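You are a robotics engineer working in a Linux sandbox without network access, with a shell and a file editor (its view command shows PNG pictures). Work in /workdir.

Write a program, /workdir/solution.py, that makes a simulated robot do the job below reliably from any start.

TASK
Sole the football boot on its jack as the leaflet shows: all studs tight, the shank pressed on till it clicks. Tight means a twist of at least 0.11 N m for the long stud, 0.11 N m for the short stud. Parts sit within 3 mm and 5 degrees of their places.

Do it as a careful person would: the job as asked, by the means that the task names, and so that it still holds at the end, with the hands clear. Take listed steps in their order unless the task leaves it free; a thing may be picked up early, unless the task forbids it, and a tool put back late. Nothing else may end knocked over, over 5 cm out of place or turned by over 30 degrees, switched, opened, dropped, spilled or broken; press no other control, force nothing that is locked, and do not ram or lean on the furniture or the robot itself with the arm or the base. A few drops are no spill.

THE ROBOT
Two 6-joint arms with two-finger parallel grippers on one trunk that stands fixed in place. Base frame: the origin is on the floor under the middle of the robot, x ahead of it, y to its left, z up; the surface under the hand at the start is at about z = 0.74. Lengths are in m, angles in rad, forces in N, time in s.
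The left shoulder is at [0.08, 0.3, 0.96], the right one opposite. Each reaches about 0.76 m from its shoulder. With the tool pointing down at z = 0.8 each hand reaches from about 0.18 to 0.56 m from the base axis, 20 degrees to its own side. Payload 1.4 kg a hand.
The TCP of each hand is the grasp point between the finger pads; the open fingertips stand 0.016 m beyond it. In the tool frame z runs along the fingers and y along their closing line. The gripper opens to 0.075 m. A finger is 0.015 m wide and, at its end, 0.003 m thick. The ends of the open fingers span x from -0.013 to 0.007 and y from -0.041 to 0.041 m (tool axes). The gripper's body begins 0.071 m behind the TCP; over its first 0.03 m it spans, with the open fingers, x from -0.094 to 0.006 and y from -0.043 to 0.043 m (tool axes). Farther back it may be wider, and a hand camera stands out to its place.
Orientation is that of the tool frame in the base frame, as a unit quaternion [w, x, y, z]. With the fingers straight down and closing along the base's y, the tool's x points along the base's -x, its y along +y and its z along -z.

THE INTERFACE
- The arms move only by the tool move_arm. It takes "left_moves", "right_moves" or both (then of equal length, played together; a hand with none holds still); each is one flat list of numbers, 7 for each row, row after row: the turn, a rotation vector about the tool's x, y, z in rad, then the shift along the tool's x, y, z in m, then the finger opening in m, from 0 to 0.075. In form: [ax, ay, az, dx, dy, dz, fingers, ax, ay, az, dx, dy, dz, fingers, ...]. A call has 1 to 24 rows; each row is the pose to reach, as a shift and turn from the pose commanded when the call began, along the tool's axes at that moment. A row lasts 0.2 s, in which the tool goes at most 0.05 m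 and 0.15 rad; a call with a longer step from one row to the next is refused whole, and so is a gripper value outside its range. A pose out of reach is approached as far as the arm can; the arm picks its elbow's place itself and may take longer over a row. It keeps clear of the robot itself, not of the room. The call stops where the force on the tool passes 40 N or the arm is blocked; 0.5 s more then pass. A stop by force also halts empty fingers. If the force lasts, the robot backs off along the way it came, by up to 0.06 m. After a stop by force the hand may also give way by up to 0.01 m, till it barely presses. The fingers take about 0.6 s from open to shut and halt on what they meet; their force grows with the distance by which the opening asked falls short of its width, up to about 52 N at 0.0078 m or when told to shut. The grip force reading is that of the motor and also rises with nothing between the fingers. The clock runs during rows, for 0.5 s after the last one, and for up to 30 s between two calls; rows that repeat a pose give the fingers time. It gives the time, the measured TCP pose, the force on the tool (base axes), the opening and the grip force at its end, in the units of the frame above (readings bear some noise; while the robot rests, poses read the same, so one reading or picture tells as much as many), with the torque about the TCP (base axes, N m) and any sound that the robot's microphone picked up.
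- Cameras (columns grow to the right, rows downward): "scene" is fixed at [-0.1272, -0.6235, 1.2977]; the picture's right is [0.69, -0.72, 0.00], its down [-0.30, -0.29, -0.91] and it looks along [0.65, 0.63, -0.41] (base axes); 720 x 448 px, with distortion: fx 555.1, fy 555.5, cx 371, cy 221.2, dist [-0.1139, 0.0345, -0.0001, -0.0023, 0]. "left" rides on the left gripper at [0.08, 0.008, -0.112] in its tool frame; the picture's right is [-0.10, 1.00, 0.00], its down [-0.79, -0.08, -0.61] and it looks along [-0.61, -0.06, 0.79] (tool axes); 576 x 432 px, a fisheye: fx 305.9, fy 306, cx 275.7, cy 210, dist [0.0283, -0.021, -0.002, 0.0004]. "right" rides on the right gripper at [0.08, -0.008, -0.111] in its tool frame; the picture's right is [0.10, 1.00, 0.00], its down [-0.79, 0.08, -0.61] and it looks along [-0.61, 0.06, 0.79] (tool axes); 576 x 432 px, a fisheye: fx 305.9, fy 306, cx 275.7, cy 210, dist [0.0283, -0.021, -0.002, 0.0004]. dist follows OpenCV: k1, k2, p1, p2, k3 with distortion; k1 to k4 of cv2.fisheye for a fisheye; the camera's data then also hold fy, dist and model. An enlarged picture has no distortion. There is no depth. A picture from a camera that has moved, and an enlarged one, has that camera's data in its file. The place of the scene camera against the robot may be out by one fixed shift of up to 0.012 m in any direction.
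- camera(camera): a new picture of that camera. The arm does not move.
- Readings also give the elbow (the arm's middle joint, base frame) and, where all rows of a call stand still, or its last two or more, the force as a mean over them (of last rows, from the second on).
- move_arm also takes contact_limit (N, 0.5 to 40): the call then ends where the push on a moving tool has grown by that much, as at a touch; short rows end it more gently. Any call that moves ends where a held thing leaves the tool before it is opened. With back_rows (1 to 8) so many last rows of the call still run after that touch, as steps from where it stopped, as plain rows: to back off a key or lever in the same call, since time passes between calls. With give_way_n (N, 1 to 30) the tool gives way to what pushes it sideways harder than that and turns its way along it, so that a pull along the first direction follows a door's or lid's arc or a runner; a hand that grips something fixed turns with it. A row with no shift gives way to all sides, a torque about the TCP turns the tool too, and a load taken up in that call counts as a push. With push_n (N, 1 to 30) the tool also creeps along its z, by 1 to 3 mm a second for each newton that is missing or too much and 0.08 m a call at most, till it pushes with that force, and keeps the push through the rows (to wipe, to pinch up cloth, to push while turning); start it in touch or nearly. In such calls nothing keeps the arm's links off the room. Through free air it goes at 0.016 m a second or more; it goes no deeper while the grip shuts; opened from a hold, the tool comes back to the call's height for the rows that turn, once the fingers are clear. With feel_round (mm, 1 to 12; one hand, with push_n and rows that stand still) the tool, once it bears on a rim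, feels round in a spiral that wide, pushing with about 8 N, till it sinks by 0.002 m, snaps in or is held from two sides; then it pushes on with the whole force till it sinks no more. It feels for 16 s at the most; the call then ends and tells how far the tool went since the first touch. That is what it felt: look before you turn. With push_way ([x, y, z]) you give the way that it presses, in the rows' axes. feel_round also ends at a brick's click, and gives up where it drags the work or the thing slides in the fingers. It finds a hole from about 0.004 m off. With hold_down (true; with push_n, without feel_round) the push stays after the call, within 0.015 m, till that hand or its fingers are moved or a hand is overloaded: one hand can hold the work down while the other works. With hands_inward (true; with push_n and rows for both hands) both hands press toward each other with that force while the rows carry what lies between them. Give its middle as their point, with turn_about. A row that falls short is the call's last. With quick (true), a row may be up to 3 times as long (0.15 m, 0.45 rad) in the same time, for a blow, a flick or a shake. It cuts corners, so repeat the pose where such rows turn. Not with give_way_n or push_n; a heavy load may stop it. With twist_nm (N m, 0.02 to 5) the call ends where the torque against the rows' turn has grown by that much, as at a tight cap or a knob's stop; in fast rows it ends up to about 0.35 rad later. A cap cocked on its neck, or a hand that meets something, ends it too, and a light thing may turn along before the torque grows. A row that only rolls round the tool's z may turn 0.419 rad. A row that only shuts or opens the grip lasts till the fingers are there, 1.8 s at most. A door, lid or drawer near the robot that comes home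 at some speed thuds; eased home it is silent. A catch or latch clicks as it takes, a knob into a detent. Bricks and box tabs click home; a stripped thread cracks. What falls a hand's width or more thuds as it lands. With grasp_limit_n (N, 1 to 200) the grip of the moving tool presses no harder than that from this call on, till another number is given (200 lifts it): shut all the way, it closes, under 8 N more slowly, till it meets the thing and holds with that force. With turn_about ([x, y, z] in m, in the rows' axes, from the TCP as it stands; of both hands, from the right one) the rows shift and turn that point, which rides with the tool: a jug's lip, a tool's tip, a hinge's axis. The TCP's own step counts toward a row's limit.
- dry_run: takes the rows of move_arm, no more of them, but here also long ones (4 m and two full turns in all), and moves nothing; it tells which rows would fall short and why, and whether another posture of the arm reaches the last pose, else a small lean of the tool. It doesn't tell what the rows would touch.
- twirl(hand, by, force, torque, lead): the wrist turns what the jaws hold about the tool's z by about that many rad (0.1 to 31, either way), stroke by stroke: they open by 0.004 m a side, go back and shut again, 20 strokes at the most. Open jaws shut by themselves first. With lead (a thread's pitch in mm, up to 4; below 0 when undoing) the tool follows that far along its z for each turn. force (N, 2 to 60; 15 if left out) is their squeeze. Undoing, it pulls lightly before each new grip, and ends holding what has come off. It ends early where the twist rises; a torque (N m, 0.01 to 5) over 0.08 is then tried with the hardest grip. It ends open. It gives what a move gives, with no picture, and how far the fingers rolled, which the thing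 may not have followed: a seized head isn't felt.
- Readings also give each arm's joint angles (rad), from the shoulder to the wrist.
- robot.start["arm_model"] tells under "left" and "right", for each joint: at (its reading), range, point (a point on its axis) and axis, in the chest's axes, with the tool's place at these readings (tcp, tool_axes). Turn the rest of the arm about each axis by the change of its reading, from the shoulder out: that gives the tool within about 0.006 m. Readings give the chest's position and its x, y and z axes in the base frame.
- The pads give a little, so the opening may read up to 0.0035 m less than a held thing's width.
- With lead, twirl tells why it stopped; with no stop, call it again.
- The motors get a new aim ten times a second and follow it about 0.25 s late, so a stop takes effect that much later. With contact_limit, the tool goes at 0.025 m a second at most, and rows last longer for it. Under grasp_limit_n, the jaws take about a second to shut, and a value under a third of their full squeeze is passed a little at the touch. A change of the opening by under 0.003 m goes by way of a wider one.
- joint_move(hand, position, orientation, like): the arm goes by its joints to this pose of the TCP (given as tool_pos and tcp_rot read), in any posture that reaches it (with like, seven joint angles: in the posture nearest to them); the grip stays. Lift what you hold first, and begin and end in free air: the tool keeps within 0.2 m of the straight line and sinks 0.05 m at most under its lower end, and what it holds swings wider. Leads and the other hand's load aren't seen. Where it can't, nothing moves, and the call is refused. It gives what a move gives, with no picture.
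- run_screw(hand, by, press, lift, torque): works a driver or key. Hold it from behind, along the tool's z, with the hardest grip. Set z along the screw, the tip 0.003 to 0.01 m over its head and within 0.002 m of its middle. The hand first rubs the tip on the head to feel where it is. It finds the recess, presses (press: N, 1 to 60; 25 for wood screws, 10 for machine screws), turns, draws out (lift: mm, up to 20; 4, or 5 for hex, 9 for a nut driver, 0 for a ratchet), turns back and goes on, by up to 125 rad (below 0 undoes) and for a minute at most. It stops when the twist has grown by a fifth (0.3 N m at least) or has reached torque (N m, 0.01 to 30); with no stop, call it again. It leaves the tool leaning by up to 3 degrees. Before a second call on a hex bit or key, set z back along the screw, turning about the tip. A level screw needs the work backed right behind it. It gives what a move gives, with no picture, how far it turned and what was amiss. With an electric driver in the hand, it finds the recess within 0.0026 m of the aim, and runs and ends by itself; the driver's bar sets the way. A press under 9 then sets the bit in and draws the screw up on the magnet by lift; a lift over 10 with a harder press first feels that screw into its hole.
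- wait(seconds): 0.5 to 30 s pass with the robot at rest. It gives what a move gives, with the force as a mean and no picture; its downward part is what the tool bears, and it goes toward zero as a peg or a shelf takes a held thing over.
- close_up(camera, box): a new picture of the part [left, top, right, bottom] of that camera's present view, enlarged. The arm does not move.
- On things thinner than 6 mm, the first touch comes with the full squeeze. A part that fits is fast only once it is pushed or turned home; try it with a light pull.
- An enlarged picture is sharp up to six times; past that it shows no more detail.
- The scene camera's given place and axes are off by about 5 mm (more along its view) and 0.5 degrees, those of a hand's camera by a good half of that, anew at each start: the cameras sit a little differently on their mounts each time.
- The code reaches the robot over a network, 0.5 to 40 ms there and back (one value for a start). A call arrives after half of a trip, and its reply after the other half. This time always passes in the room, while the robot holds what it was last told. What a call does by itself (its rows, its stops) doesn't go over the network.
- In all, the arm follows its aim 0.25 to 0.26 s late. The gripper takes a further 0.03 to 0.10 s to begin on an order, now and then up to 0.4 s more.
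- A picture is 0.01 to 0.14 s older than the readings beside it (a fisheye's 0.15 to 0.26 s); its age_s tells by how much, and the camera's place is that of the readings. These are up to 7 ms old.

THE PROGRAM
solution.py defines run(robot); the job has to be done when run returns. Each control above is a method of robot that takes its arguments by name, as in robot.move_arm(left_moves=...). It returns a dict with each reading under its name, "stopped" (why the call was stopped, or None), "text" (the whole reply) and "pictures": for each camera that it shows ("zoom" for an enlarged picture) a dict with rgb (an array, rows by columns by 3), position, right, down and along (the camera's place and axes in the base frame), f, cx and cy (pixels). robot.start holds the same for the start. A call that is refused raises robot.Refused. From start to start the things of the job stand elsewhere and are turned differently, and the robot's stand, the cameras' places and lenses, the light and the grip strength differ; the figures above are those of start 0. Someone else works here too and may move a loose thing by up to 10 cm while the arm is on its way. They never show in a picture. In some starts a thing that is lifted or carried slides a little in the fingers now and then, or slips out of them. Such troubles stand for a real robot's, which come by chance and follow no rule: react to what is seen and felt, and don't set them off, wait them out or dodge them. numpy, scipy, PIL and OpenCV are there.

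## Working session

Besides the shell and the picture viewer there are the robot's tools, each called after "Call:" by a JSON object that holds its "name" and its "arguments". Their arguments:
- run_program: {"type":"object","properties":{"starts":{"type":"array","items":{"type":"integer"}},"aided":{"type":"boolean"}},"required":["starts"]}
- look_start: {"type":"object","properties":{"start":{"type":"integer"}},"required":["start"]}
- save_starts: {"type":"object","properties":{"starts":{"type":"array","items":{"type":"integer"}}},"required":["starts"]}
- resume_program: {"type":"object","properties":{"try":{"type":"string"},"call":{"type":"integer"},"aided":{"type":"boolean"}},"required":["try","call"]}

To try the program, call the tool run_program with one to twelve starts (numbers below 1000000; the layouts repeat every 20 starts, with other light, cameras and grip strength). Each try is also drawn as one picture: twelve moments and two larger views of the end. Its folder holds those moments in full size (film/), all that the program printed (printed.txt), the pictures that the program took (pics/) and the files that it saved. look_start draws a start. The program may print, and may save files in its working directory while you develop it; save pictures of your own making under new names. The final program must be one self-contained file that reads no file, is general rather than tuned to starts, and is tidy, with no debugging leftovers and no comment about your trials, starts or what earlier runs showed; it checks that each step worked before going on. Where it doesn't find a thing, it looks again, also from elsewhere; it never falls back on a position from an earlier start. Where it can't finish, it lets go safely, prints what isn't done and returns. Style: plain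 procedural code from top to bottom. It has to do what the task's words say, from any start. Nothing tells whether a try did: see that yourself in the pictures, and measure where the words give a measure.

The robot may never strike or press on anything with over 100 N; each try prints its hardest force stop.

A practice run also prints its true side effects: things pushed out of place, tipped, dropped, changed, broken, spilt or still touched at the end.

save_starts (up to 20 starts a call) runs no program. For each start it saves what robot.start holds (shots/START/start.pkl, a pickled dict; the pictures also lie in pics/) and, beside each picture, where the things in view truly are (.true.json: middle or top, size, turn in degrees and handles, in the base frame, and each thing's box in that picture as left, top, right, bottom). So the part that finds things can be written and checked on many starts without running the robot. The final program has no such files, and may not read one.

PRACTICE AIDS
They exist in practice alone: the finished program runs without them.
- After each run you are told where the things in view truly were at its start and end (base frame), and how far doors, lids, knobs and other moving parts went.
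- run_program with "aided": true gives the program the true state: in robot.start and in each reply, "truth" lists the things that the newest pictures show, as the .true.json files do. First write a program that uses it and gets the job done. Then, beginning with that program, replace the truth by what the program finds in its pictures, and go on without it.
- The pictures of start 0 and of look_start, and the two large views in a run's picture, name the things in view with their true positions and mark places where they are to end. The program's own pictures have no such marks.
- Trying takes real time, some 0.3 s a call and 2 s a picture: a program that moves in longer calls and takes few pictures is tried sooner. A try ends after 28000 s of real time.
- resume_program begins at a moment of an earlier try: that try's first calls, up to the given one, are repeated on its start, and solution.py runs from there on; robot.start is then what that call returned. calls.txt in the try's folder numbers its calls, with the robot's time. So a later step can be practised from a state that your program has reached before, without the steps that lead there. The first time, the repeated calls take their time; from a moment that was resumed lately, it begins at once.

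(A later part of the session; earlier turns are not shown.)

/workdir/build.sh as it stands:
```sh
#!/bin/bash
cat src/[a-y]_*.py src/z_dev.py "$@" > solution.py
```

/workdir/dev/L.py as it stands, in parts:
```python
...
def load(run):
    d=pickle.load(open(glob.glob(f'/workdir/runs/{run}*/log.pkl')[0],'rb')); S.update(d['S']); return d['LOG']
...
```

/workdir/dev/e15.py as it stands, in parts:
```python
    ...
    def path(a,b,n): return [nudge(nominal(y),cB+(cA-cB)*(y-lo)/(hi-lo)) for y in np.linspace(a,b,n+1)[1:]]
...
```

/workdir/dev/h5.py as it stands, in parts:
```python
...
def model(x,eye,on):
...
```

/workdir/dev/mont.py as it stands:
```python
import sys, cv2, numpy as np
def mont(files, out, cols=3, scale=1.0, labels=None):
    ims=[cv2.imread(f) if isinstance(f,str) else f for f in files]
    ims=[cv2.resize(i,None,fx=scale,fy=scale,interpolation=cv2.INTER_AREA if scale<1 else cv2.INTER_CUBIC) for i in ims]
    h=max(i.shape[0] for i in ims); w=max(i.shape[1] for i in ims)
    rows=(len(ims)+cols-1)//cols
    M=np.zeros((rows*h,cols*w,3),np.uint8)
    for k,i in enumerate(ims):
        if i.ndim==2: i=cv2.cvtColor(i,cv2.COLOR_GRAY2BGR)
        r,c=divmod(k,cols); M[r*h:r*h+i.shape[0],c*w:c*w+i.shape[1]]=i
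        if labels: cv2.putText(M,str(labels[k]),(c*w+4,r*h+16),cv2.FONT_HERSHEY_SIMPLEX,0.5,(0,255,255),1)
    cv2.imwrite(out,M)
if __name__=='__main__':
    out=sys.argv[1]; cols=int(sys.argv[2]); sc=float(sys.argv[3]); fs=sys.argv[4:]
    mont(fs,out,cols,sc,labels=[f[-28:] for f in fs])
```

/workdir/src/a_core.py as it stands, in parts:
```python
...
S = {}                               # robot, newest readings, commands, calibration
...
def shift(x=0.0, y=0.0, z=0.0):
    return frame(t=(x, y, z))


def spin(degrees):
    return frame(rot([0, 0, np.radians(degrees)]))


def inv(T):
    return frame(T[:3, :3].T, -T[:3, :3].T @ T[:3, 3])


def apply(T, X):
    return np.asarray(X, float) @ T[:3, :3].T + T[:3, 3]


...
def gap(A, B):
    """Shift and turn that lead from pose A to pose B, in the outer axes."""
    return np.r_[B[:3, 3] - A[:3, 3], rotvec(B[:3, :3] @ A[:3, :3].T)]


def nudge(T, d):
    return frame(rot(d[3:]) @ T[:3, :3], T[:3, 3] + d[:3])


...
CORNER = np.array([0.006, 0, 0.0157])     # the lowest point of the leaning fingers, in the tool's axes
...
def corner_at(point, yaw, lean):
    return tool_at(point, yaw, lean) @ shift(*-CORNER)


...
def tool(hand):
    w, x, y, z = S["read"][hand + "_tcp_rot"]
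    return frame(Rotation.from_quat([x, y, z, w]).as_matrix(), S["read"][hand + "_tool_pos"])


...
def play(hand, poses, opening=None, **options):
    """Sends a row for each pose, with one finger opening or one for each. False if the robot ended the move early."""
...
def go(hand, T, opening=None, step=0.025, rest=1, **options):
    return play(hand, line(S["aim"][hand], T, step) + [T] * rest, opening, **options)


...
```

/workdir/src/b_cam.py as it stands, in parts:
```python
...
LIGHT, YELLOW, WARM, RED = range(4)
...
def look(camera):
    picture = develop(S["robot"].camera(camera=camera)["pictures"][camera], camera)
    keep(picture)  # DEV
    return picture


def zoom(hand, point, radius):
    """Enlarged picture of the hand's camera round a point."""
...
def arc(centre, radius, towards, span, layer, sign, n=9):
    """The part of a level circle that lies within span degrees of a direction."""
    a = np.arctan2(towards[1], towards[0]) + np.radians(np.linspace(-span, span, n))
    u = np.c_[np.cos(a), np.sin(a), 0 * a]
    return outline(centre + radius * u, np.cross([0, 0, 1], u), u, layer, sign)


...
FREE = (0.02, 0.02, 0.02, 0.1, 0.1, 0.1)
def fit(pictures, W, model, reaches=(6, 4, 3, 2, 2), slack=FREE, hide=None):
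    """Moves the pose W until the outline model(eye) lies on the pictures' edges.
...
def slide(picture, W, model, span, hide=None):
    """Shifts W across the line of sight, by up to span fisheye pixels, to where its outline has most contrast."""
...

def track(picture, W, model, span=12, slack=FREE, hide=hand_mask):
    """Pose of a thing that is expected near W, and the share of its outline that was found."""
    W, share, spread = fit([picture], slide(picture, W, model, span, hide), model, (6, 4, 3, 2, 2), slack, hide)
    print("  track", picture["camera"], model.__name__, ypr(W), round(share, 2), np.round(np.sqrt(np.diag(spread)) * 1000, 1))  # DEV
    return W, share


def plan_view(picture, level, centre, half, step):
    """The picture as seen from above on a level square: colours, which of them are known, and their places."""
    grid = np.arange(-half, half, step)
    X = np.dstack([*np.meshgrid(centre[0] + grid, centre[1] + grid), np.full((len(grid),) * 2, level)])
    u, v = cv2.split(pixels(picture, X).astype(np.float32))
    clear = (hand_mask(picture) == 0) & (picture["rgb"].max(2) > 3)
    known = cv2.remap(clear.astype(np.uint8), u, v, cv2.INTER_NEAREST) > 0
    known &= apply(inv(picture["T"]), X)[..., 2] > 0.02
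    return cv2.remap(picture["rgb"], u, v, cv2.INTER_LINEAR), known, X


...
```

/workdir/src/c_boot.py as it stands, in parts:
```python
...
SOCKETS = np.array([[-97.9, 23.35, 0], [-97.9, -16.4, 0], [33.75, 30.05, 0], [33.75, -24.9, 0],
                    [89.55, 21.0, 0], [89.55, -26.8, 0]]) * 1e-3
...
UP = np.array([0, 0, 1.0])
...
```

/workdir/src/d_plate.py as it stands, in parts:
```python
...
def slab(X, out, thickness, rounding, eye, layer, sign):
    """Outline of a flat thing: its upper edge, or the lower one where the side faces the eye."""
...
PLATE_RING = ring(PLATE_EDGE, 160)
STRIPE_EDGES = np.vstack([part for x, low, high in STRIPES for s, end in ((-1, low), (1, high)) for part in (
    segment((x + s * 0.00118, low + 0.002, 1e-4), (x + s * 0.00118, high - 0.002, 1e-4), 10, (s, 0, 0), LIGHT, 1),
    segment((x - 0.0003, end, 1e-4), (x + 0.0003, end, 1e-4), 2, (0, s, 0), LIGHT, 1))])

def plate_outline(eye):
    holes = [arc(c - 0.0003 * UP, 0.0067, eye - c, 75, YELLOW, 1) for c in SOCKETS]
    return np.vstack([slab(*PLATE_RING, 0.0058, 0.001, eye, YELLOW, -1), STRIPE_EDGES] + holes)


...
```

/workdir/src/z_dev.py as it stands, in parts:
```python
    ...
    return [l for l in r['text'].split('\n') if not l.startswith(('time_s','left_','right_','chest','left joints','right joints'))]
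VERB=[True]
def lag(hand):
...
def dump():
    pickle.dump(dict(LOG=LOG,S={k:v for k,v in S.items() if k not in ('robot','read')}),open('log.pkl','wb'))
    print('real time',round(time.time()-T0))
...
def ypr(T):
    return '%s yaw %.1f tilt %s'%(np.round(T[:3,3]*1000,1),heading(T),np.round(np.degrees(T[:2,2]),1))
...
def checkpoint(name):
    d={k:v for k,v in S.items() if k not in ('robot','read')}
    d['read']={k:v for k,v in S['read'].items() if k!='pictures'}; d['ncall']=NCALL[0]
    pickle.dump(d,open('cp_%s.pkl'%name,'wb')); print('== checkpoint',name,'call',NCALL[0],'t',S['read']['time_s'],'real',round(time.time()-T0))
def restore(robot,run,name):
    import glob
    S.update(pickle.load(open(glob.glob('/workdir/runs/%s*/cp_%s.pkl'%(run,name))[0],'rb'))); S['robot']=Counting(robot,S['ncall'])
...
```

```bash
cd /workdir; python - <<'E'
s=open('src/b_cam.py').read()
a=s.index('def track('); b=s.index('def plan_view(')
s=s[:a]+'''def track(picture, W, model, span=16, slack=FREE, hide=hand_mask, rough=None):
    """Pose of a thing that is expected near W, and the share of its outline that was found.

    rough is the part of the outline that cannot be mistaken for its neighbour; it is fitted first.
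    """
    rough = rough or model
    W = fit([picture], slide(picture, W, rough, span, hide), rough, (9, 6, 4, 3), slack, hide)[0]
    W, share, spread = fit([picture], W, model, (3, 2, 2), slack, hide)
    if VERB[0] > 1: print("  track", picture["camera"], model.__name__, ypr(W), round(share, 2), np.round(np.sqrt(np.diag(spread)) * 1000, 1))  # DEV
    return W, share


'''+s[b:]
open('src/b_cam.py','w').write(s)
s=open('src/d_plate.py').read()
s=s.replace('''def plate_outline(eye):
    holes = [arc(c - 0.0003 * UP, 0.0067, eye - c, 75, YELLOW, 1) for c in SOCKETS]
    return np.vstack([slab(*PLATE_RING, 0.0058, 0.001, eye, YELLOW, -1), STRIPE_EDGES] + holes)
''','''def plate_rim(eye):
    return slab(*PLATE_RING, 0.0058, 0.001, eye, YELLOW, -1)


def plate_outline(eye):
    return np.vstack([plate_rim(eye), STRIPE_EDGES] + [arc(c - 0.0003 * UP, 0.0067, eye - c, 75, YELLOW, 1) for c in SOCKETS])
''')
open('src/d_plate.py','w').write(s)
s=open('src/z_dev.py').read()
s=s.replace("VERB=[True]","VERB=[2]")
open('src/z_dev.py','w').write(s)
E
cat > dev/e16h.py <<'E'
def see_sole(h,W):
    return track(look(h),W,sole_outline,rough=plate_rim)
def stroke_path(k,a,b,Wa,Wb,ca,cb,lean,z,lift=0.):
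    n=int(np.ceil(abs(a-b)/8.)); P=[]
    for f in np.linspace(0,1,n+1)[1:]:
        W=nudge(Wa,gap(Wa,Wb)*f)
        P.append(nudge(W@shift(*SOCKETS[k])@corner_at((0,0,z+lift*min(1,3*f,4*(1-f))),a+(b-a)*f+90,lean),ca+(cb-ca)*f))
    return P
def corner_miss(h,W,k,yaw,lean,z):
    T=W@shift(*SOCKETS[k])@corner_at((0,0,z),yaw+90,lean)
    c=apply(inv(W@shift(*SOCKETS[k])@spin(yaw+90))@tool(h),CORNER)
    print('   corner fwd/left/up',np.round(c*1000,1))
    return gap(tool(h),T)
def strokes(h,k,hi,lo,n,squeeze,lean=40,z=.0025,every=3,**opt):
    for i in range(n):
        Wa,Wb,c=S['Wa'],S['Wb2'],S['c']; cb=c*[0,0,1,0,0,0]
        here=S['aim'][h]
        back=stroke_path(k,lo,hi,Wb,Wa,cb,c,lean,z,.004)
        if S['n']<3 or S['n']%every==0:
            play(h,[here]*2+back+back[-1:]*2,.032)
            S['Wa'],sh=see_sole(h,Wa); m=corner_miss(h,S['Wa'],k,hi,lean,z)
            S['c']=c+(1 if S['n']==0 else .6)*(m-gap(Wa@shift(*SOCKETS[k]),S['Wa']@shift(*SOCKETS[k])))+0*m
            S['c']=c+(1 if S['n']==0 else .6)*m-gap(Wa@shift(*SOCKETS[k]),S['Wa']@shift(*SOCKETS[k]))
            if np.linalg.norm(m[:3])>.003:
                S['n']+=1; away=stroke_path(k,hi,lo,S['Wa'],Wb,S['c'],cb,lean,z,.004); play(h,away); continue
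            pre=[]; op=[]
        else:
            play(h,[here]*2+back+back[-1:],.032)
        A=back[-1]; turn=stroke_path(k,hi,lo,Wa,Wb,c,cb,lean,z)
        play(h,[A]*2+turn,squeeze,**opt)
        S['n']+=1
        if S['n']%4==0:
            zoom('left',apply(S['WL'],SOCKETS[k])+[0,0,.004],.02); checkpoint('s%d'%S['n'])
E
cat > dev/e16.py <<'E'
def run(robot):
    restore(robot,'020','turned'); h='right'
    W,sh=see_sole(h,S['W']); S.update(Wa=W,Wb2=W,c=np.array([0,0,-.002,0,0,0]),n=0)
    go(h,shift(z=.007)@S['aim'][h])
    strokes(h,5,80,-15,24,.014)
    dump()
E
./build.sh dev/e16h.py dev/e16.py
```

```text
(no output)
```

Call:
{"name": "resume_program", "arguments": {"try": "020_start0", "call": 167}}

```text
start 0: the program ran to its end; ended at 315 s after 66 calls; force stops 0; side effects: fb stud2 is still touched; picture: runs/022_start0/film.png
truly, at the start (base frame, m): sole plate middle [0.556, 0.372, 0.761], turned 24.0 degrees; long stud middle [0.414, -0.147, 0.76], turned -93.0 degrees; long stud middle [0.461, -0.2, 0.76], turned -93.0 degrees; short stud middle [0.417, -0.097, 0.758], turned -93.0 degrees; short stud middle [0.411, -0.197, 0.758], turned -93.0 degrees; short stud middle [0.467, -0.1, 0.758], turned -93.0 degrees; short stud middle [0.464, -0.15, 0.758], turned -93.0 degrees; shank middle [0.595, -0.109, 0.744], turned -58.0 degrees; stud holder middle [0.439, -0.149, 0.747], turned -93.0 degrees; plate rest middle [0.552, 0.373, 0.747], turned 24.0 degrees; football boot middle [0.538, 0.087, 0.833], turned -90.0 degrees; leaflet middle [0.788, -0.168, 0.873], turned -91.0 degrees
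truly, at the end (base frame, m): sole plate middle [0.537, 0.087, 0.909], turned -89.0 degrees; long stud middle [0.413, -0.149, 0.76], turned -93.0 degrees; long stud middle [0.461, -0.201, 0.76], turned -92.0 degrees; short stud middle [0.51, -0.004, 0.913], turned -78.0 degrees; short stud middle [0.411, -0.199, 0.758], turned -92.0 degrees; short stud middle [0.466, -0.101, 0.758], turned -93.0 degrees; short stud middle [0.463, -0.151, 0.758], turned -93.0 degrees; shank middle [0.595, -0.109, 0.744], turned -58.0 degrees; football boot middle [0.538, 0.086, 0.833], turned -90.0 degrees; stud holder middle [0.438, -0.15, 0.747], turned -93.0 degrees; leaflet middle [0.788, -0.168, 0.873], turned -91.0 degrees; plate rest middle [0.552, 0.373, 0.747], turned 24.0 degrees
] w 0.0322 0.0
  track right sole_outline [538.3  83.9 900.2] yaw -87.1 tilt [0.7 1.5] 0.83 [0.3 0.2 0.1 2.4 1.1 1.7]
   corner fwd/left/up [-0.3 -0.3  3.6]
r t=256.5 err [0.5 1.3 2.9] lag [  0  11 -10  14   3   4] F [-6.4, -6.6, 0.3] T [0.12, -0.04, 0.09] w 0.016 15.7
== checkpoint s16 call 213 t 256.5 real 244
r t=260.2 err [-1.3  0.3  1.6] lag [-3  7 -6  0 -5 -1] F [-3.8, -0.8, -0.8] T [-0.01, -0.04, -0.01] w 0.0321 0.1
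r t=263.7 err [1.9 0.4 1.7] lag [  4  17 -27  33  11  18] F [-3.0, -4.1, -0.5] T [-0.06, 0.03, 0.07] w 0.0167 15.4
r t=267.4 err [-0.3  0.2  1.8] lag [-1  1  5 -5 -3 -2] F [-0.7, -0.4, 0.8] T [-0.02, 0.01, -0.03] w 0.0326 0.1
r t=270.9 err [1.1 0.9 2. ] lag [  1  17 -27  31   7  14] F [-4.7, -6.5, 0.3] T [0.08, -0.09, 0.09] w 0.0166 14.6
r t=274.9 err [-1.8  0.8  2. ] lag [-5  6 -1 -4 -6 -3] F [-3.1, -0.9, -0.6] T [0.0, 0.03, -0.05] w 0.0324 0.1
  track right sole_outline [539.7  82.9 900.8] yaw -87.3 tilt [0.6 1.6] 0.83 [0.3 0.2 0.1 2.4 1.  1.6]
   corner fwd/left/up [0.3 1.5 1.6]
r t=278.4 err [1.  1.  2.4] lag [2 4 1 5 9 7] F [-4.3, -5.8, -1.0] T [-0.04, 0.0, 0.04] w 0.0162 14.7
r t=282.2 err [-1.8  0.4  1.7] lag [ -1  15 -23  14   2  -5] F [-6.1, -1.9, -1.6] T [0.0, -0.04, -0.03] w 0.0322 0.1
r t=285.7 err [0.8 0.7 3. ] lag [  1  22 -33  34   7  13] F [2.6, 1.8, 0.0] T [-0.04, 0.0, 0.06] w 0.0164 10.6
== checkpoint s20 call 223 t 285.7 real 300
r t=289.4 err [-0.6  0.1  1.8] lag [  0  15 -23  17   1  -1] F [-4.0, -1.1, -0.9] T [-0.02, -0.05, -0.03] w 0.0324 0.0
r t=292.9 err [0.5 1.1 3.5] lag [  0  12 -11  14   4   9] F [-5.6, -6.8, 0.9] T [0.06, 0.08, 0.01] w 0.0164 15.0
r t=296.9 err [-1.1  0.9  2. ] lag [-3  6 -3  0 -3 -3] F [-2.4, -1.9, -0.4] T [-0.03, -0.03, -0.02] w 0.0322 0.0
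  track right sole_outline [539.6  82.6 900.7] yaw -87.1 tilt [0.5 1.6] 0.83 [0.3 0.2 0.1 2.4 1.  1.7]
   corner fwd/left/up [0.6 0.1 2.3]
r t=300.5 err [ 1.9 -0.2  3.7] lag [ 6 12 -9 15 13 16] F [2.5, 3.8, -1.0] T [-0.01, 0.03, 0.14] w 0.0162 15.1
r t=304.3 err [-1.7 -0.2  1.4] lag [ -3  14 -19   9  -7  -5] F [-2.8, -1.4, -1.1] T [0.02, 0.0, -0.01] w 0.0322 0.0
r t=307.8 err [1.6 0.7 3.4] lag [  2  12 -12  20   5  16] F [-4.9, -5.3, 0.4] T [0.01, -0.05, 0.18] w 0.0168 15.2
r t=311.5 err [-1.4  1.4  1.4] lag [-4  6 -5  2 -3 -1] F [-5.2, -2.1, -1.2] T [-0.03, -0.04, -0.05] w 0.0325 0.1
r t=315.0 err [0.  0.3 2.5] lag [  3  20 -27  27  17  24] F [-3.9, -3.7, -0.5] T [-0.06, 0.02, 0.17] w 0.0163 16.0
== checkpoint s24 call 233 t 315.0 real 354
real time 354
```

```bash
cd /workdir; python - <<'E'
import sys; sys.path.insert(0,'dev')
from L import *
L=load('022'); ps=[p for p in L if p['camera']=='left']
mont([p['rgb'][:,:,::-1] for p in ps],'/workdir/dev/m1.png',3,.8,labels=['%.1f'%p['read']['time_s'] for p in ps])
E
cat runs/022*/printed.txt | cut -c1-200 
```

```text
  track right sole_outline [536.9  80.5 897.7] yaw -88.8 tilt [1.9 3.5] 0.91 [0.1 0.3 0.1 1.8 0.9 2.3]
r t=138.5 err [ 0.9 -2.6  7.9] lag [ -1  23 -19  16 -14  22] F [-3.6, -4.1, -0.8] T [-0.06, -0.15, 0.04] w 0.0161 52.1
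r t=142.4 err [-1.6  0.6  1.3] lag [ -4  13 -18  11  -7  -5] F [-2.9, -2.0, -1.4] T [-0.01, -0.03, 0.0] w 0.0318 0.0
  track right sole_outline [537.8  82.1 900.8] yaw -88.7 tilt [0.6 1.7] 0.86 [0.3 0.1 0.1 2.3 1.1 1.6]
   corner fwd/left/up [-1.1  2.3  2.1]
r t=145.9 err [-3.   0.9  3.5] lag [  0  26 -32  19  18  10] F [0.8, 1.1, -0.2] T [-0.03, 0.1, 0.05] w 0.0166 13.2
r t=149.9 err [-1.1  0.2  2. ] lag [ -1  17 -24  17   0  -1] F [-1.5, -0.4, -0.2] T [-0.03, -0.02, 0.0] w 0.0326 0.0
  track right sole_outline [537.9  81.9 900.5] yaw -89.0 tilt [0.6 1.6] 0.81 [0.3 0.1 0.1 2.4 1.  1.6]
   corner fwd/left/up [-0.8 -0.6  3.4]
r t=153.4 err [-2.2  0.5  3.5] lag [  0  19 -19   9  14  10] F [-4.9, -4.5, -0.1] T [0.04, 0.05, 0.05] w 0.0158 15.1
r t=157.4 err [-1.5  0.4  2.3] lag [-2  7 -3 -3 -2 -6] F [-3.5, -0.1, -0.2] T [-0.02, -0.03, -0.01] w 0.0324 0.0
  track right sole_outline [538.2  81.9 900.4] yaw -88.4 tilt [0.6 1.7] 0.84 [0.3 0.2 0.1 2.3 1.  1.7]
   corner fwd/left/up [-0.2  1.8  3.2]
r t=160.9 err [-2.2  0.2  3.1] lag [  2  18 -17   7  19  10] F [-6.2, -4.3, 0.7] T [-0.07, 0.03, 0.07] w 0.0164 11.1
r t=164.8 err [-1.4  0.3  1.4] lag [ -3  12 -16   8  -4  -1] F [-2.4, -1.5, -0.4] T [-0.04, 0.01, -0.01] w 0.0323 0.1
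  track right sole_outline [538.   82.  900.6] yaw -88.4 tilt [0.7 1.6] 0.82 [0.3 0.2 0.1 2.4 1.  1.6]
   corner fwd/left/up [-0.3  0.1  1.6]
r t=168.5 err [-2.   1.1  3. ] lag [ -1  18 -20  13  12  12] F [0.4, -1.3, 0.6] T [-0.06, 0.07, 0.06] w 0.0163 15.2
== checkpoint s4 call 182 t 168.5 real 70
r t=172.2 err [-1.7 -0.3  2.2] lag [ -1  16 -20  10  -1  -3] F [1.5, 1.0, 0.7] T [-0.08, 0.02, -0.04] w 0.0324 0.1
r t=175.8 err [-1.8  1.3  3.2] lag [ -2  16 -17  12   9  11] F [-2.8, -4.0, -1.1] T [0.01, 0.05, 0.07] w 0.0164 15.5
r t=179.5 err [-1.3  1.1  2. ] lag [-4  8 -7  4 -4 -3] F [-3.9, -0.4, -0.7] T [-0.02, 0.03, -0.05] w 0.0324 0.1
r t=183.0 err [-0.8  0.7  3.4] lag [  0  22 -29  25  10  15] F [-4.8, -4.4, -0.1] T [-0.03, 0.04, 0.06] w 0.0166 15.9
r t=186.9 err [-0.9  0.7  2.3] lag [-2  6 -2  0 -2 -2] F [-3.1, 0.6, -0.3] T [0.0, -0.01, -0.02] w 0.0326 0.0
  track right sole_outline [538.6  82.5 900.4] yaw -87.6 tilt [0.6 1.6] 0.83 [0.3 0.2 0.1 2.4 1.  1.7]
   corner fwd/left/up [0.  1.5 3.3]
r t=190.7 err [-0.6  0.7  4.4] lag [ 1 12 -5  3 12  8] F [3.6, 4.1, 2.5] T [0.02, 0.1, 0.0] w 0.0163 14.5
r t=194.4 err [-1.7  1.1  2.4] lag [-5  8 -5  0 -6 -7] F [-3.8, -0.9, -1.2] T [-0.01, -0.04, -0.05] w 0.0326 0.1
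r t=197.9 err [ 0.9 -0.1  2.7] lag [  4  14 -15  17  10  12] F [-5.5, -5.9, 0.4] T [-0.03, -0.03, 0.08] w 0.0163 15.3
== checkpoint s8 call 192 t 197.9 real 130
r t=201.6 err [-0.8  0.3  1.7] lag [-2  5 -1 -2 -4 -2] F [-6.4, -1.5, -1.7] T [-0.03, -0.05, 0.01] w 0.0324 0.2
r t=205.1 err [-1.   1.2  2.7] lag [  0  21 -27  23  12  10] F [-4.5, -4.7, 0.2] T [-0.05, 0.08, 0.11] w 0.0161 14.8
r t=209.1 err [-1.2  1.1  2.1] lag [-3  7 -5  3 -3 -7] F [-3.4, -1.4, -0.8] T [-0.05, -0.03, 0.02] w 0.0322 0.0
  track right sole_outline [538.9  82.7 900.4] yaw -87.6 tilt [0.6 1.7] 0.82 [0.3 0.2 0.1 2.4 1.  1.7]
   corner fwd/left/up [0.1 1.2 2.6]
r t=212.6 err [0.5 0.1 2.9] lag [  3  20 -27  26  12  12] F [-4.2, -5.2, 0.1] T [-0.03, -0.02, 0.09] w 0.0163 15.1
r t=216.3 err [-1.1  0.7  1.9] lag [ -3  11 -14  10  -3 -10] F [-8.5, -2.7, -2.2] T [0.03, -0.04, -0.01] w 0.0323 0.0
r t=219.9 err [0.1 0.8 3.3] lag [  0  13 -12  13   6   9] F [-6.5, -7.3, 0.9] T [0.13, -0.02, 0.07] w 0.0161 15.5
r t=223.6 err [-1.   0.4  1.7] lag [ -1  10 -12   7   1  -2] F [-0.8, -0.2, -1.8] T [-0.01, -0.07, -0.06] w 0.0323 0.1
r t=227.1 err [0.1 1.  2.4] lag [ 0  8 -6  8  5  5] F [-4.6, -5.2, 0.2] T [-0.02, 0.01, 0.06] w 0.0167 15.8
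== checkpoint s12 call 202 t 227.1 real 184
r t=231.1 err [-1.2 -0.1  1.8] lag [-2  7 -5 -1 -2 -2] F [-3.0, -0.7, -0.8] T [0.0, -0.03, -0.02] w 0.0326 0.0
  track right sole_outline [539.3  82.7 900.3] yaw -87.1 tilt [0.6 1.6] 0.81 [0.3 0.2 0.1 2.4 1.1 1.8]
   corner fwd/left/up [-1.   1.5  2.3]
r t=234.6 err [0.4 1.  4.2] lag [  2  25 -32  32  11  12] F [1.1, -0.2, -0.8] T [-0.04, 0.1, 0.07] w 0.0166 15.2
r t=238.3 err [-1.5  0.7  1.9] lag [-2  5 -2 -3  0  0] F [-2.8, -0.5, -1.1] T [-0.01, -0.02, -0.07] w 0.0322 0.0
r t=241.9 err [0.9 0.5 3. ] lag [ 2  9 -5 10  8 10] F [-3.0, -3.6, -0.1] T [-0.06, 0.08, 0.08] w 0.0162 15.2
r t=245.6 err [-0.3 -0.   2.5] lag [  0  20 -29  24  -1  -5] F [-4.1, -1.6, -0.7] T [0.02, -0.03, -0.01] w 0.0323 0.0
r t=249.1 err [0.4 0.9 4.9] lag [ 0 13 -6  8  4  7] F [-5.3, -5.2, -0.8] T [-0.02, 0.06, 0.1] w 0.0163 14.7
r t=252.9 err [-1.4  1.2  2.6] lag [-4  4  3 -6 -3 -3] F [-6.9, -1.7, -2.0] T [0.03, -0.03, 0.03] w 0.0322 0.0
  track right sole_outline [538.3  83.9 900.2] yaw -87.1 tilt [0.7 1.5] 0.83 [0.3 0.2 0.1 2.4 1.1 1.7]
   corner fwd/left/up [-0.3 -0.3  3.6]
r t=256.5 err [0.5 1.3 2.9] lag [  0  11 -10  14   3   4] F [-6.4, -6.6, 0.3] T [0.12, -0.04, 0.09] w 0.016 15.7
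== checkpoint s16 call 213 t 256.5 real 244
r t=260.2 err [-1.3  0.3  1.6] lag [-3  7 -6  0 -5 -1] F [-3.8, -0.8, -0.8] T [-0.01, -0.04, -0.01] w 0.0321 0.1
r t=263.7 err [1.9 0.4 1.7] lag [  4  17 -27  33  11  18] F [-3.0, -4.1, -0.5] T [-0.06, 0.03, 0.07] w 0.0167 15.4
r t=267.4 err [-0.3  0.2  1.8] lag [-1  1  5 -5 -3 -2] F [-0.7, -0.4, 0.8] T [-0.02, 0.01, -0.03] w 0.0326 0.1
r t=270.9 err [1.1 0.9 2. ] lag [  1  17 -27  31   7  14] F [-4.7, -6.5, 0.3] T [0.08, -0.09, 0.09] w 0.0166 14.6
r t=274.9 err [-1.8  0.8  2. ] lag [-5  6 -1 -4 -6 -3] F [-3.1, -0.9, -0.6] T [0.0, 0.03, -0.05] w 0.0324 0.1
  track right sole_outline [539.7  82.9 900.8] yaw -87.3 tilt [0.6 1.6] 0.83 [0.3 0.2 0.1 2.4 1.  1.6]
   corner fwd/left/up [0.3 1.5 1.6]
r t=278.4 err [1.  1.  2.4] lag [2 4 1 5 9 7] F [-4.3, -5.8, -1.0] T [-0.04, 0.0, 0.04] w 0.0162 14.7
r t=282.2 err [-1.8  0.4  1.7] lag [ -1  15 -23  14   2  -5] F [-6.1, -1.9, -1.6] T [0.0, -0.04, -0.03] w 0.0322 0.1
r t=285.7 err [0.8 0.7 3. ] lag [  1  22 -33  34   7  13] F [2.6, 1.8, 0.0] T [-0.04, 0.0, 0.06] w 0.0164 10.6
== checkpoint s20 call 223 t 285.7 real 300
r t=289.4 err [-0.6  0.1  1.8] lag [  0  15 -23  17   1  -1] F [-4.0, -1.1, -0.9] T [-0.02, -0.05, -0.03] w 0.0324 0.0
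r t=292.9 err [0.5 1.1 3.5] lag [  0  12 -11  14   4   9] F [-5.6, -6.8, 0.9] T [0.06, 0.08, 0.01] w 0.0164 15.0
r t=296.9 err [-1.1  0.9  2. ] lag [-3  6 -3  0 -3 -3] F [-2.4, -1.9, -0.4] T [-0.03, -0.03, -0.02] w 0.0322 0.0
  track right sole_outline [539.6  82.6 900.7] yaw -87.1 tilt [0.5 1.6] 0.83 [0.3 0.2 0.1 2.4 1.  1.7]
   corner fwd/left/up [0.6 0.1 2.3]
r t=300.5 err [ 1.9 -0.2  3.7] lag [ 6 12 -9 15 13 16] F [2.5, 3.8, -1.0] T [-0.01, 0.03, 0.14] w 0.0162 15.1
r t=304.3 err [-1.7 -0.2  1.4] lag [ -3  14 -19   9  -7  -5] F [-2.8, -1.4, -1.1] T [0.02, 0.0, -0.01] w 0.0322 0.0
r t=307.8 err [1.6 0.7 3.4] lag [  2  12 -12  20   5  16] F [-4.9, -5.3, 0.4] T [0.01, -0.05, 0.18] w 0.0168 15.2
r t=311.5 err [-1.4  1.4  1.4] lag [-4  6 -5  2 -3 -1] F [-5.2, -2.1, -1.2] T [-0.03, -0.04, -0.05] w 0.0325 0.1
r t=315.0 err [0.  0.3 2.5] lag [  3  20 -27  27  17  24] F [-3.9, -3.7, -0.5] T [-0.06, 0.02, 0.17] w 0.0163 16.0
== checkpoint s24 call 233 t 315.0 real 354
real time 354
```

View /workdir/dev/m1.png

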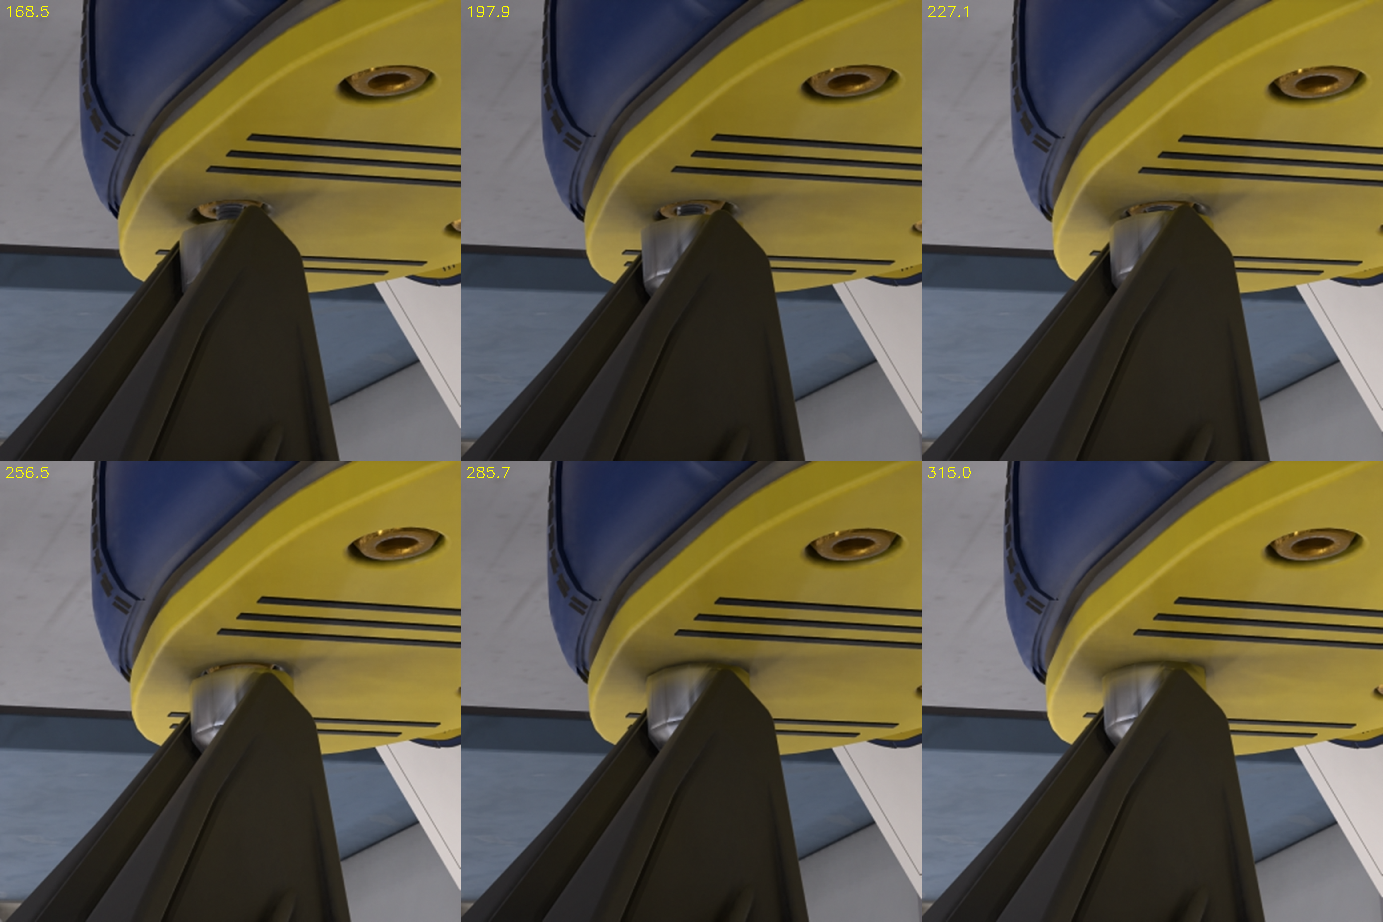

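```bash
cd /workdir; ls; ls src dev runs; wc -l src/*.py; cat src/a_core.py
```

```text
build.sh
dev
pics
runs
shots
solution.py
src
start0
dev:
L.py
a1.py
a2.py
a3.py
a4.py
a5.py
a6.py
a7.py
a8.py
e1.py
e10.py
e11.py
e12.py
e13.py
e13h.py
e14.py
e15.py
e16.py
e16h.py
e2.py
e3.py
e4.py
e5.py
e6.py
e6h.py
e7.py
e8.py
e9.py
f1.py
f2.py
g1.py
g2.py
g3.py
h1.py
h2.py
h3.py
h4.py
h5.py
h6.py
h7.py
h8.py
k1.py
kin.py
lib0.py
m1.png
m2.png
mont.py
off.py
plate.pkl
sh.py
show.py
vis0.py

runs:
002_start8
003_start0
004_start0
005_start0
006_start0
007_start0
008_start0
009_start0
010_start0
011_start0
012_start0
013_start0
014_start0
015_start0
016_start0
017_start0
018_start0
019_start0
020_start0
021_start0
022_start0

src:
a_core.py
b_cam.py
c_boot.py
d_plate.py
e_holder.py
f_stud.py
z_dev.py
  225 src/a_core.py
  375 src/b_cam.py
   38 src/c_boot.py
   65 src/d_plate.py
   36 src/e_holder.py
   15 src/f_stud.py
   40 src/z_dev.py
  794 total
import numpy as np
import cv2
from scipy import ndimage as ndi
from scipy.interpolate import CubicSpline
from scipy.spatial.transform import Rotation

HANDS = ("left", "right")
JOINTS = [0, 1, 3, 4, 5, 6]          # the third entry of the readings is no joint
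S = {}                               # robot, newest readings, commands, calibration


class Failed(Exception):
    """A step that could not be done."""


# ---------------------------------------------------------------- poses

def rot(v):
    return cv2.Rodrigues(np.asarray(v, float))[0]


def rotvec(R):
    return Rotation.from_matrix(R).as_rotvec()


def frame(R=np.eye(3), t=(0, 0, 0)):
    T = np.eye(4)
    T[:3, :3], T[:3, 3] = R, t
    return T


def shift(x=0.0, y=0.0, z=0.0):
    return frame(t=(x, y, z))


def spin(degrees):
    return frame(rot([0, 0, np.radians(degrees)]))


def inv(T):
    return frame(T[:3, :3].T, -T[:3, :3].T @ T[:3, 3])


def apply(T, X):
    return np.asarray(X, float) @ T[:3, :3].T + T[:3, 3]


def unit(v):
    return v / np.maximum(np.linalg.norm(v, axis=-1, keepdims=True), 1e-12)


def heading(T):
    return np.degrees(np.arctan2(T[1, 0], T[0, 0]))


def gap(A, B):
    """Shift and turn that lead from pose A to pose B, in the outer axes."""
    return np.r_[B[:3, 3] - A[:3, 3], rotvec(B[:3, :3] @ A[:3, :3].T)]


def nudge(T, d):
    return frame(rot(d[3:]) @ T[:3, :3], T[:3, 3] + d[:3])


def leaning(yaw, lean):
    """Tool axes with the fingers down, leaning forward (degrees) towards the heading yaw."""
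    return spin(yaw) @ frame(rot([0, -np.radians(lean), 0]) @ np.diag([-1.0, 1.0, -1.0]))


def tool_at(point, yaw, lean):
    return shift(*point) @ leaning(yaw, lean)


CORNER = np.array([0.006, 0, 0.0157])     # the lowest point of the leaning fingers, in the tool's axes
CAMERA = np.array([0.08, 0, -0.1115])


def corner_at(point, yaw, lean):
    return tool_at(point, yaw, lean) @ shift(*-CORNER)


def viewing(point, yaw, elevation, distance):
    """Tool pose whose camera sees the point from this side and height, clear of the fingers."""
    away = spin(yaw)[:3, :3] @ rot([0, np.radians(elevation), 0]) @ [-distance, 0, 0]
    return tool_at(np.asarray(point) + away, yaw, 70 - elevation) @ shift(*-CAMERA)


# ---------------------------------------------------------------- arm model

def forward(hand, q):
    """Tool pose and Jacobian at these six joint angles."""
    m = S["arm"][hand]
    R, t, axes, points = np.eye(3), np.zeros(3), [], []
    for angle, i in zip(q, JOINTS):
        a, p = np.array(m["axis"][i]), np.array(m["point"][i])
        axes.append(R @ a)
        points.append(R @ p + t)
        turn = rot(a * (angle - m["at"][i]))
        t, R = t + R @ (p - turn @ p), R @ turn
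    tcp = R @ m["tcp"] + t
    C = S["chest"][:3, :3]
    J = np.c_[np.cross(axes, tcp - np.array(points)) @ C.T, np.array(axes) @ C.T].T
    return S["chest"] @ frame(R @ np.array(m["tool_axes"]).T, tcp), J


def solve(hand, T, q=None):
    """Joint angles for a pose, and the least room left to a joint's end (below 0: out of reach)."""
    m = S["arm"][hand]
    low, high = np.array(m["range"])[JOINTS].T
    low[2] = 0.35                    # keeps the elbow bent
    if q is None:
        q = np.array(m["at"])[JOINTS]
        x, y, _ = apply(inv(S["chest"]), T[:3, 3]) - m["point"][0]
        q[0] = np.arctan2(y, x) * m["axis"][0][2]
    weight = np.array([1, 1, 1, 0.3, 0.3, 0.3])
    for _ in range(30):
        here, J = forward(hand, q)
        e, J = gap(here, T) * weight, J * weight[:, None]
        if np.linalg.norm(e) < 1e-4:
            return q, np.minimum(q - low, high - q).min()
        step = J.T @ np.linalg.solve(J @ J.T + 1e-4 * np.eye(6), e)
        q = np.clip(q + step * min(1, 0.4 / np.abs(step).max()), low, high)
    return q, -np.linalg.norm(e)


def room(hand, T):
    return solve(hand, T)[1]


# ---------------------------------------------------------------- readings and moves

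def tool(hand):
    w, x, y, z = S["read"][hand + "_tcp_rot"]
    return frame(Rotation.from_quat([x, y, z, w]).as_matrix(), S["read"][hand + "_tool_pos"])


def joints(hand):
    return np.array(S["read"][hand + "_joint angles"])[JOINTS]


def width(hand):
    return S["read"][hand + "_gripper_width"]


def begin(robot):
    start = robot.start
    S.update(robot=robot, read=start, arm=start["arm_model"], lens={}, mount={}, eye={})
    S["chest"] = frame(np.array(start["chest axes"]).T, start["chest position"])
    S["aim"] = {hand: tool(hand) for hand in HANDS}
    S["opening"] = {hand: width(hand) for hand in HANDS}
    for name, picture in start["pictures"].items():
        S["lens"][name] = {k: v for k, v in picture.items() if k != "rgb"}


def play(hand, poses, opening=None, **options):
    """Sends a row for each pose, with one finger opening or one for each. False if the robot ended the move early."""
    openings = np.broadcast_to(S["opening"][hand] if opening is None else opening, len(poses))
    for first in range(0, len(poses), 24):
        base, rows = inv(S["aim"][hand]), []
        for T, fingers in zip(poses[first:first + 24], openings[first:]):
            D = base @ T
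            rows += [*rotvec(D[:3, :3]), *D[:3, 3], fingers]
        S["read"] = S["robot"].move_arm(**{hand + "_moves": [float(v) for v in rows]}, **options)
        S["aim"][hand], S["opening"][hand] = T, fingers
        trace(hand, options)  # DEV
        if S["read"]["stopped"] or "out of reach" in S["read"]["text"]:
            S["aim"][hand] = tool(hand)
            return False
    return True


def line(A, B, step=0.025, turn=0.1):
    """Poses from A (left out) to B on a straight way."""
    d = gap(A, B)
    n = int(max(1, np.ceil(np.linalg.norm(d[:3]) / step), np.ceil(np.linalg.norm(d[3:]) / turn)))
    return [nudge(A, d * k / n) for k in range(1, n + 1)]


def go(hand, T, opening=None, step=0.025, rest=1, **options):
    return play(hand, line(S["aim"][hand], T, step) + [T] * rest, opening, **options)


def pause(seconds=0.5):
    S["read"] = S["robot"].wait(seconds=seconds)


SLACK = np.array([0.024, 0.024, 0.026, 0.026, 0.028, 0.028])     # rad: what takes up a joint's friction and play


def run_up(hand, T, rise=0.014):
    """The step back from T after which every joint arrives turning as it would on the way further down."""
    J = forward(hand, solve(hand, T, joints(hand))[0])[1]
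    up = np.linalg.solve(J, [0, 0, rise, 0, 0, 0])
    back = J @ (np.sign(up) * np.maximum(np.abs(up), SLACK))
    back[2] = max(back[2], rise)
    return back


def come_down(hand, T, back, opening=None):
    """Comes to the command T by way of the step back, so that the joints' friction always acts alike."""
    way = [nudge(T, back * part) for part in (1, 0.75, 0.5, 0.3, 0.15, 0.05, 0, 0, 0, 0)]
    return play(hand, line(S["aim"][hand], way[0]) + way, opening)


def corrected(hand, T):
    """The command that brings the reading to T, if the arm trails it as it does now."""
    return nudge(T, gap(tool(hand), S["aim"][hand]))


def steer(hand, target, within, tries=5, opening=None):
    """Looks and corrects until the tool stands at target(), the pose that a new picture calls for."""
    back = None
    for attempt in range(tries + 1):
        T = target()
        if T is None:
            return False
        miss = gap(tool(hand), T)
        print("   miss", np.round(miss * 1000, 1))  # DEV
        if back is not None and np.linalg.norm(miss[:3]) < within and np.linalg.norm(miss[3:]) < 12 * within:
            return True
        if back is None:
            back = run_up(hand, T)
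        if attempt < tries:
            come_down(hand, corrected(hand, T), back, opening)
    return np.linalg.norm(miss[:3]) < 2 * within
```

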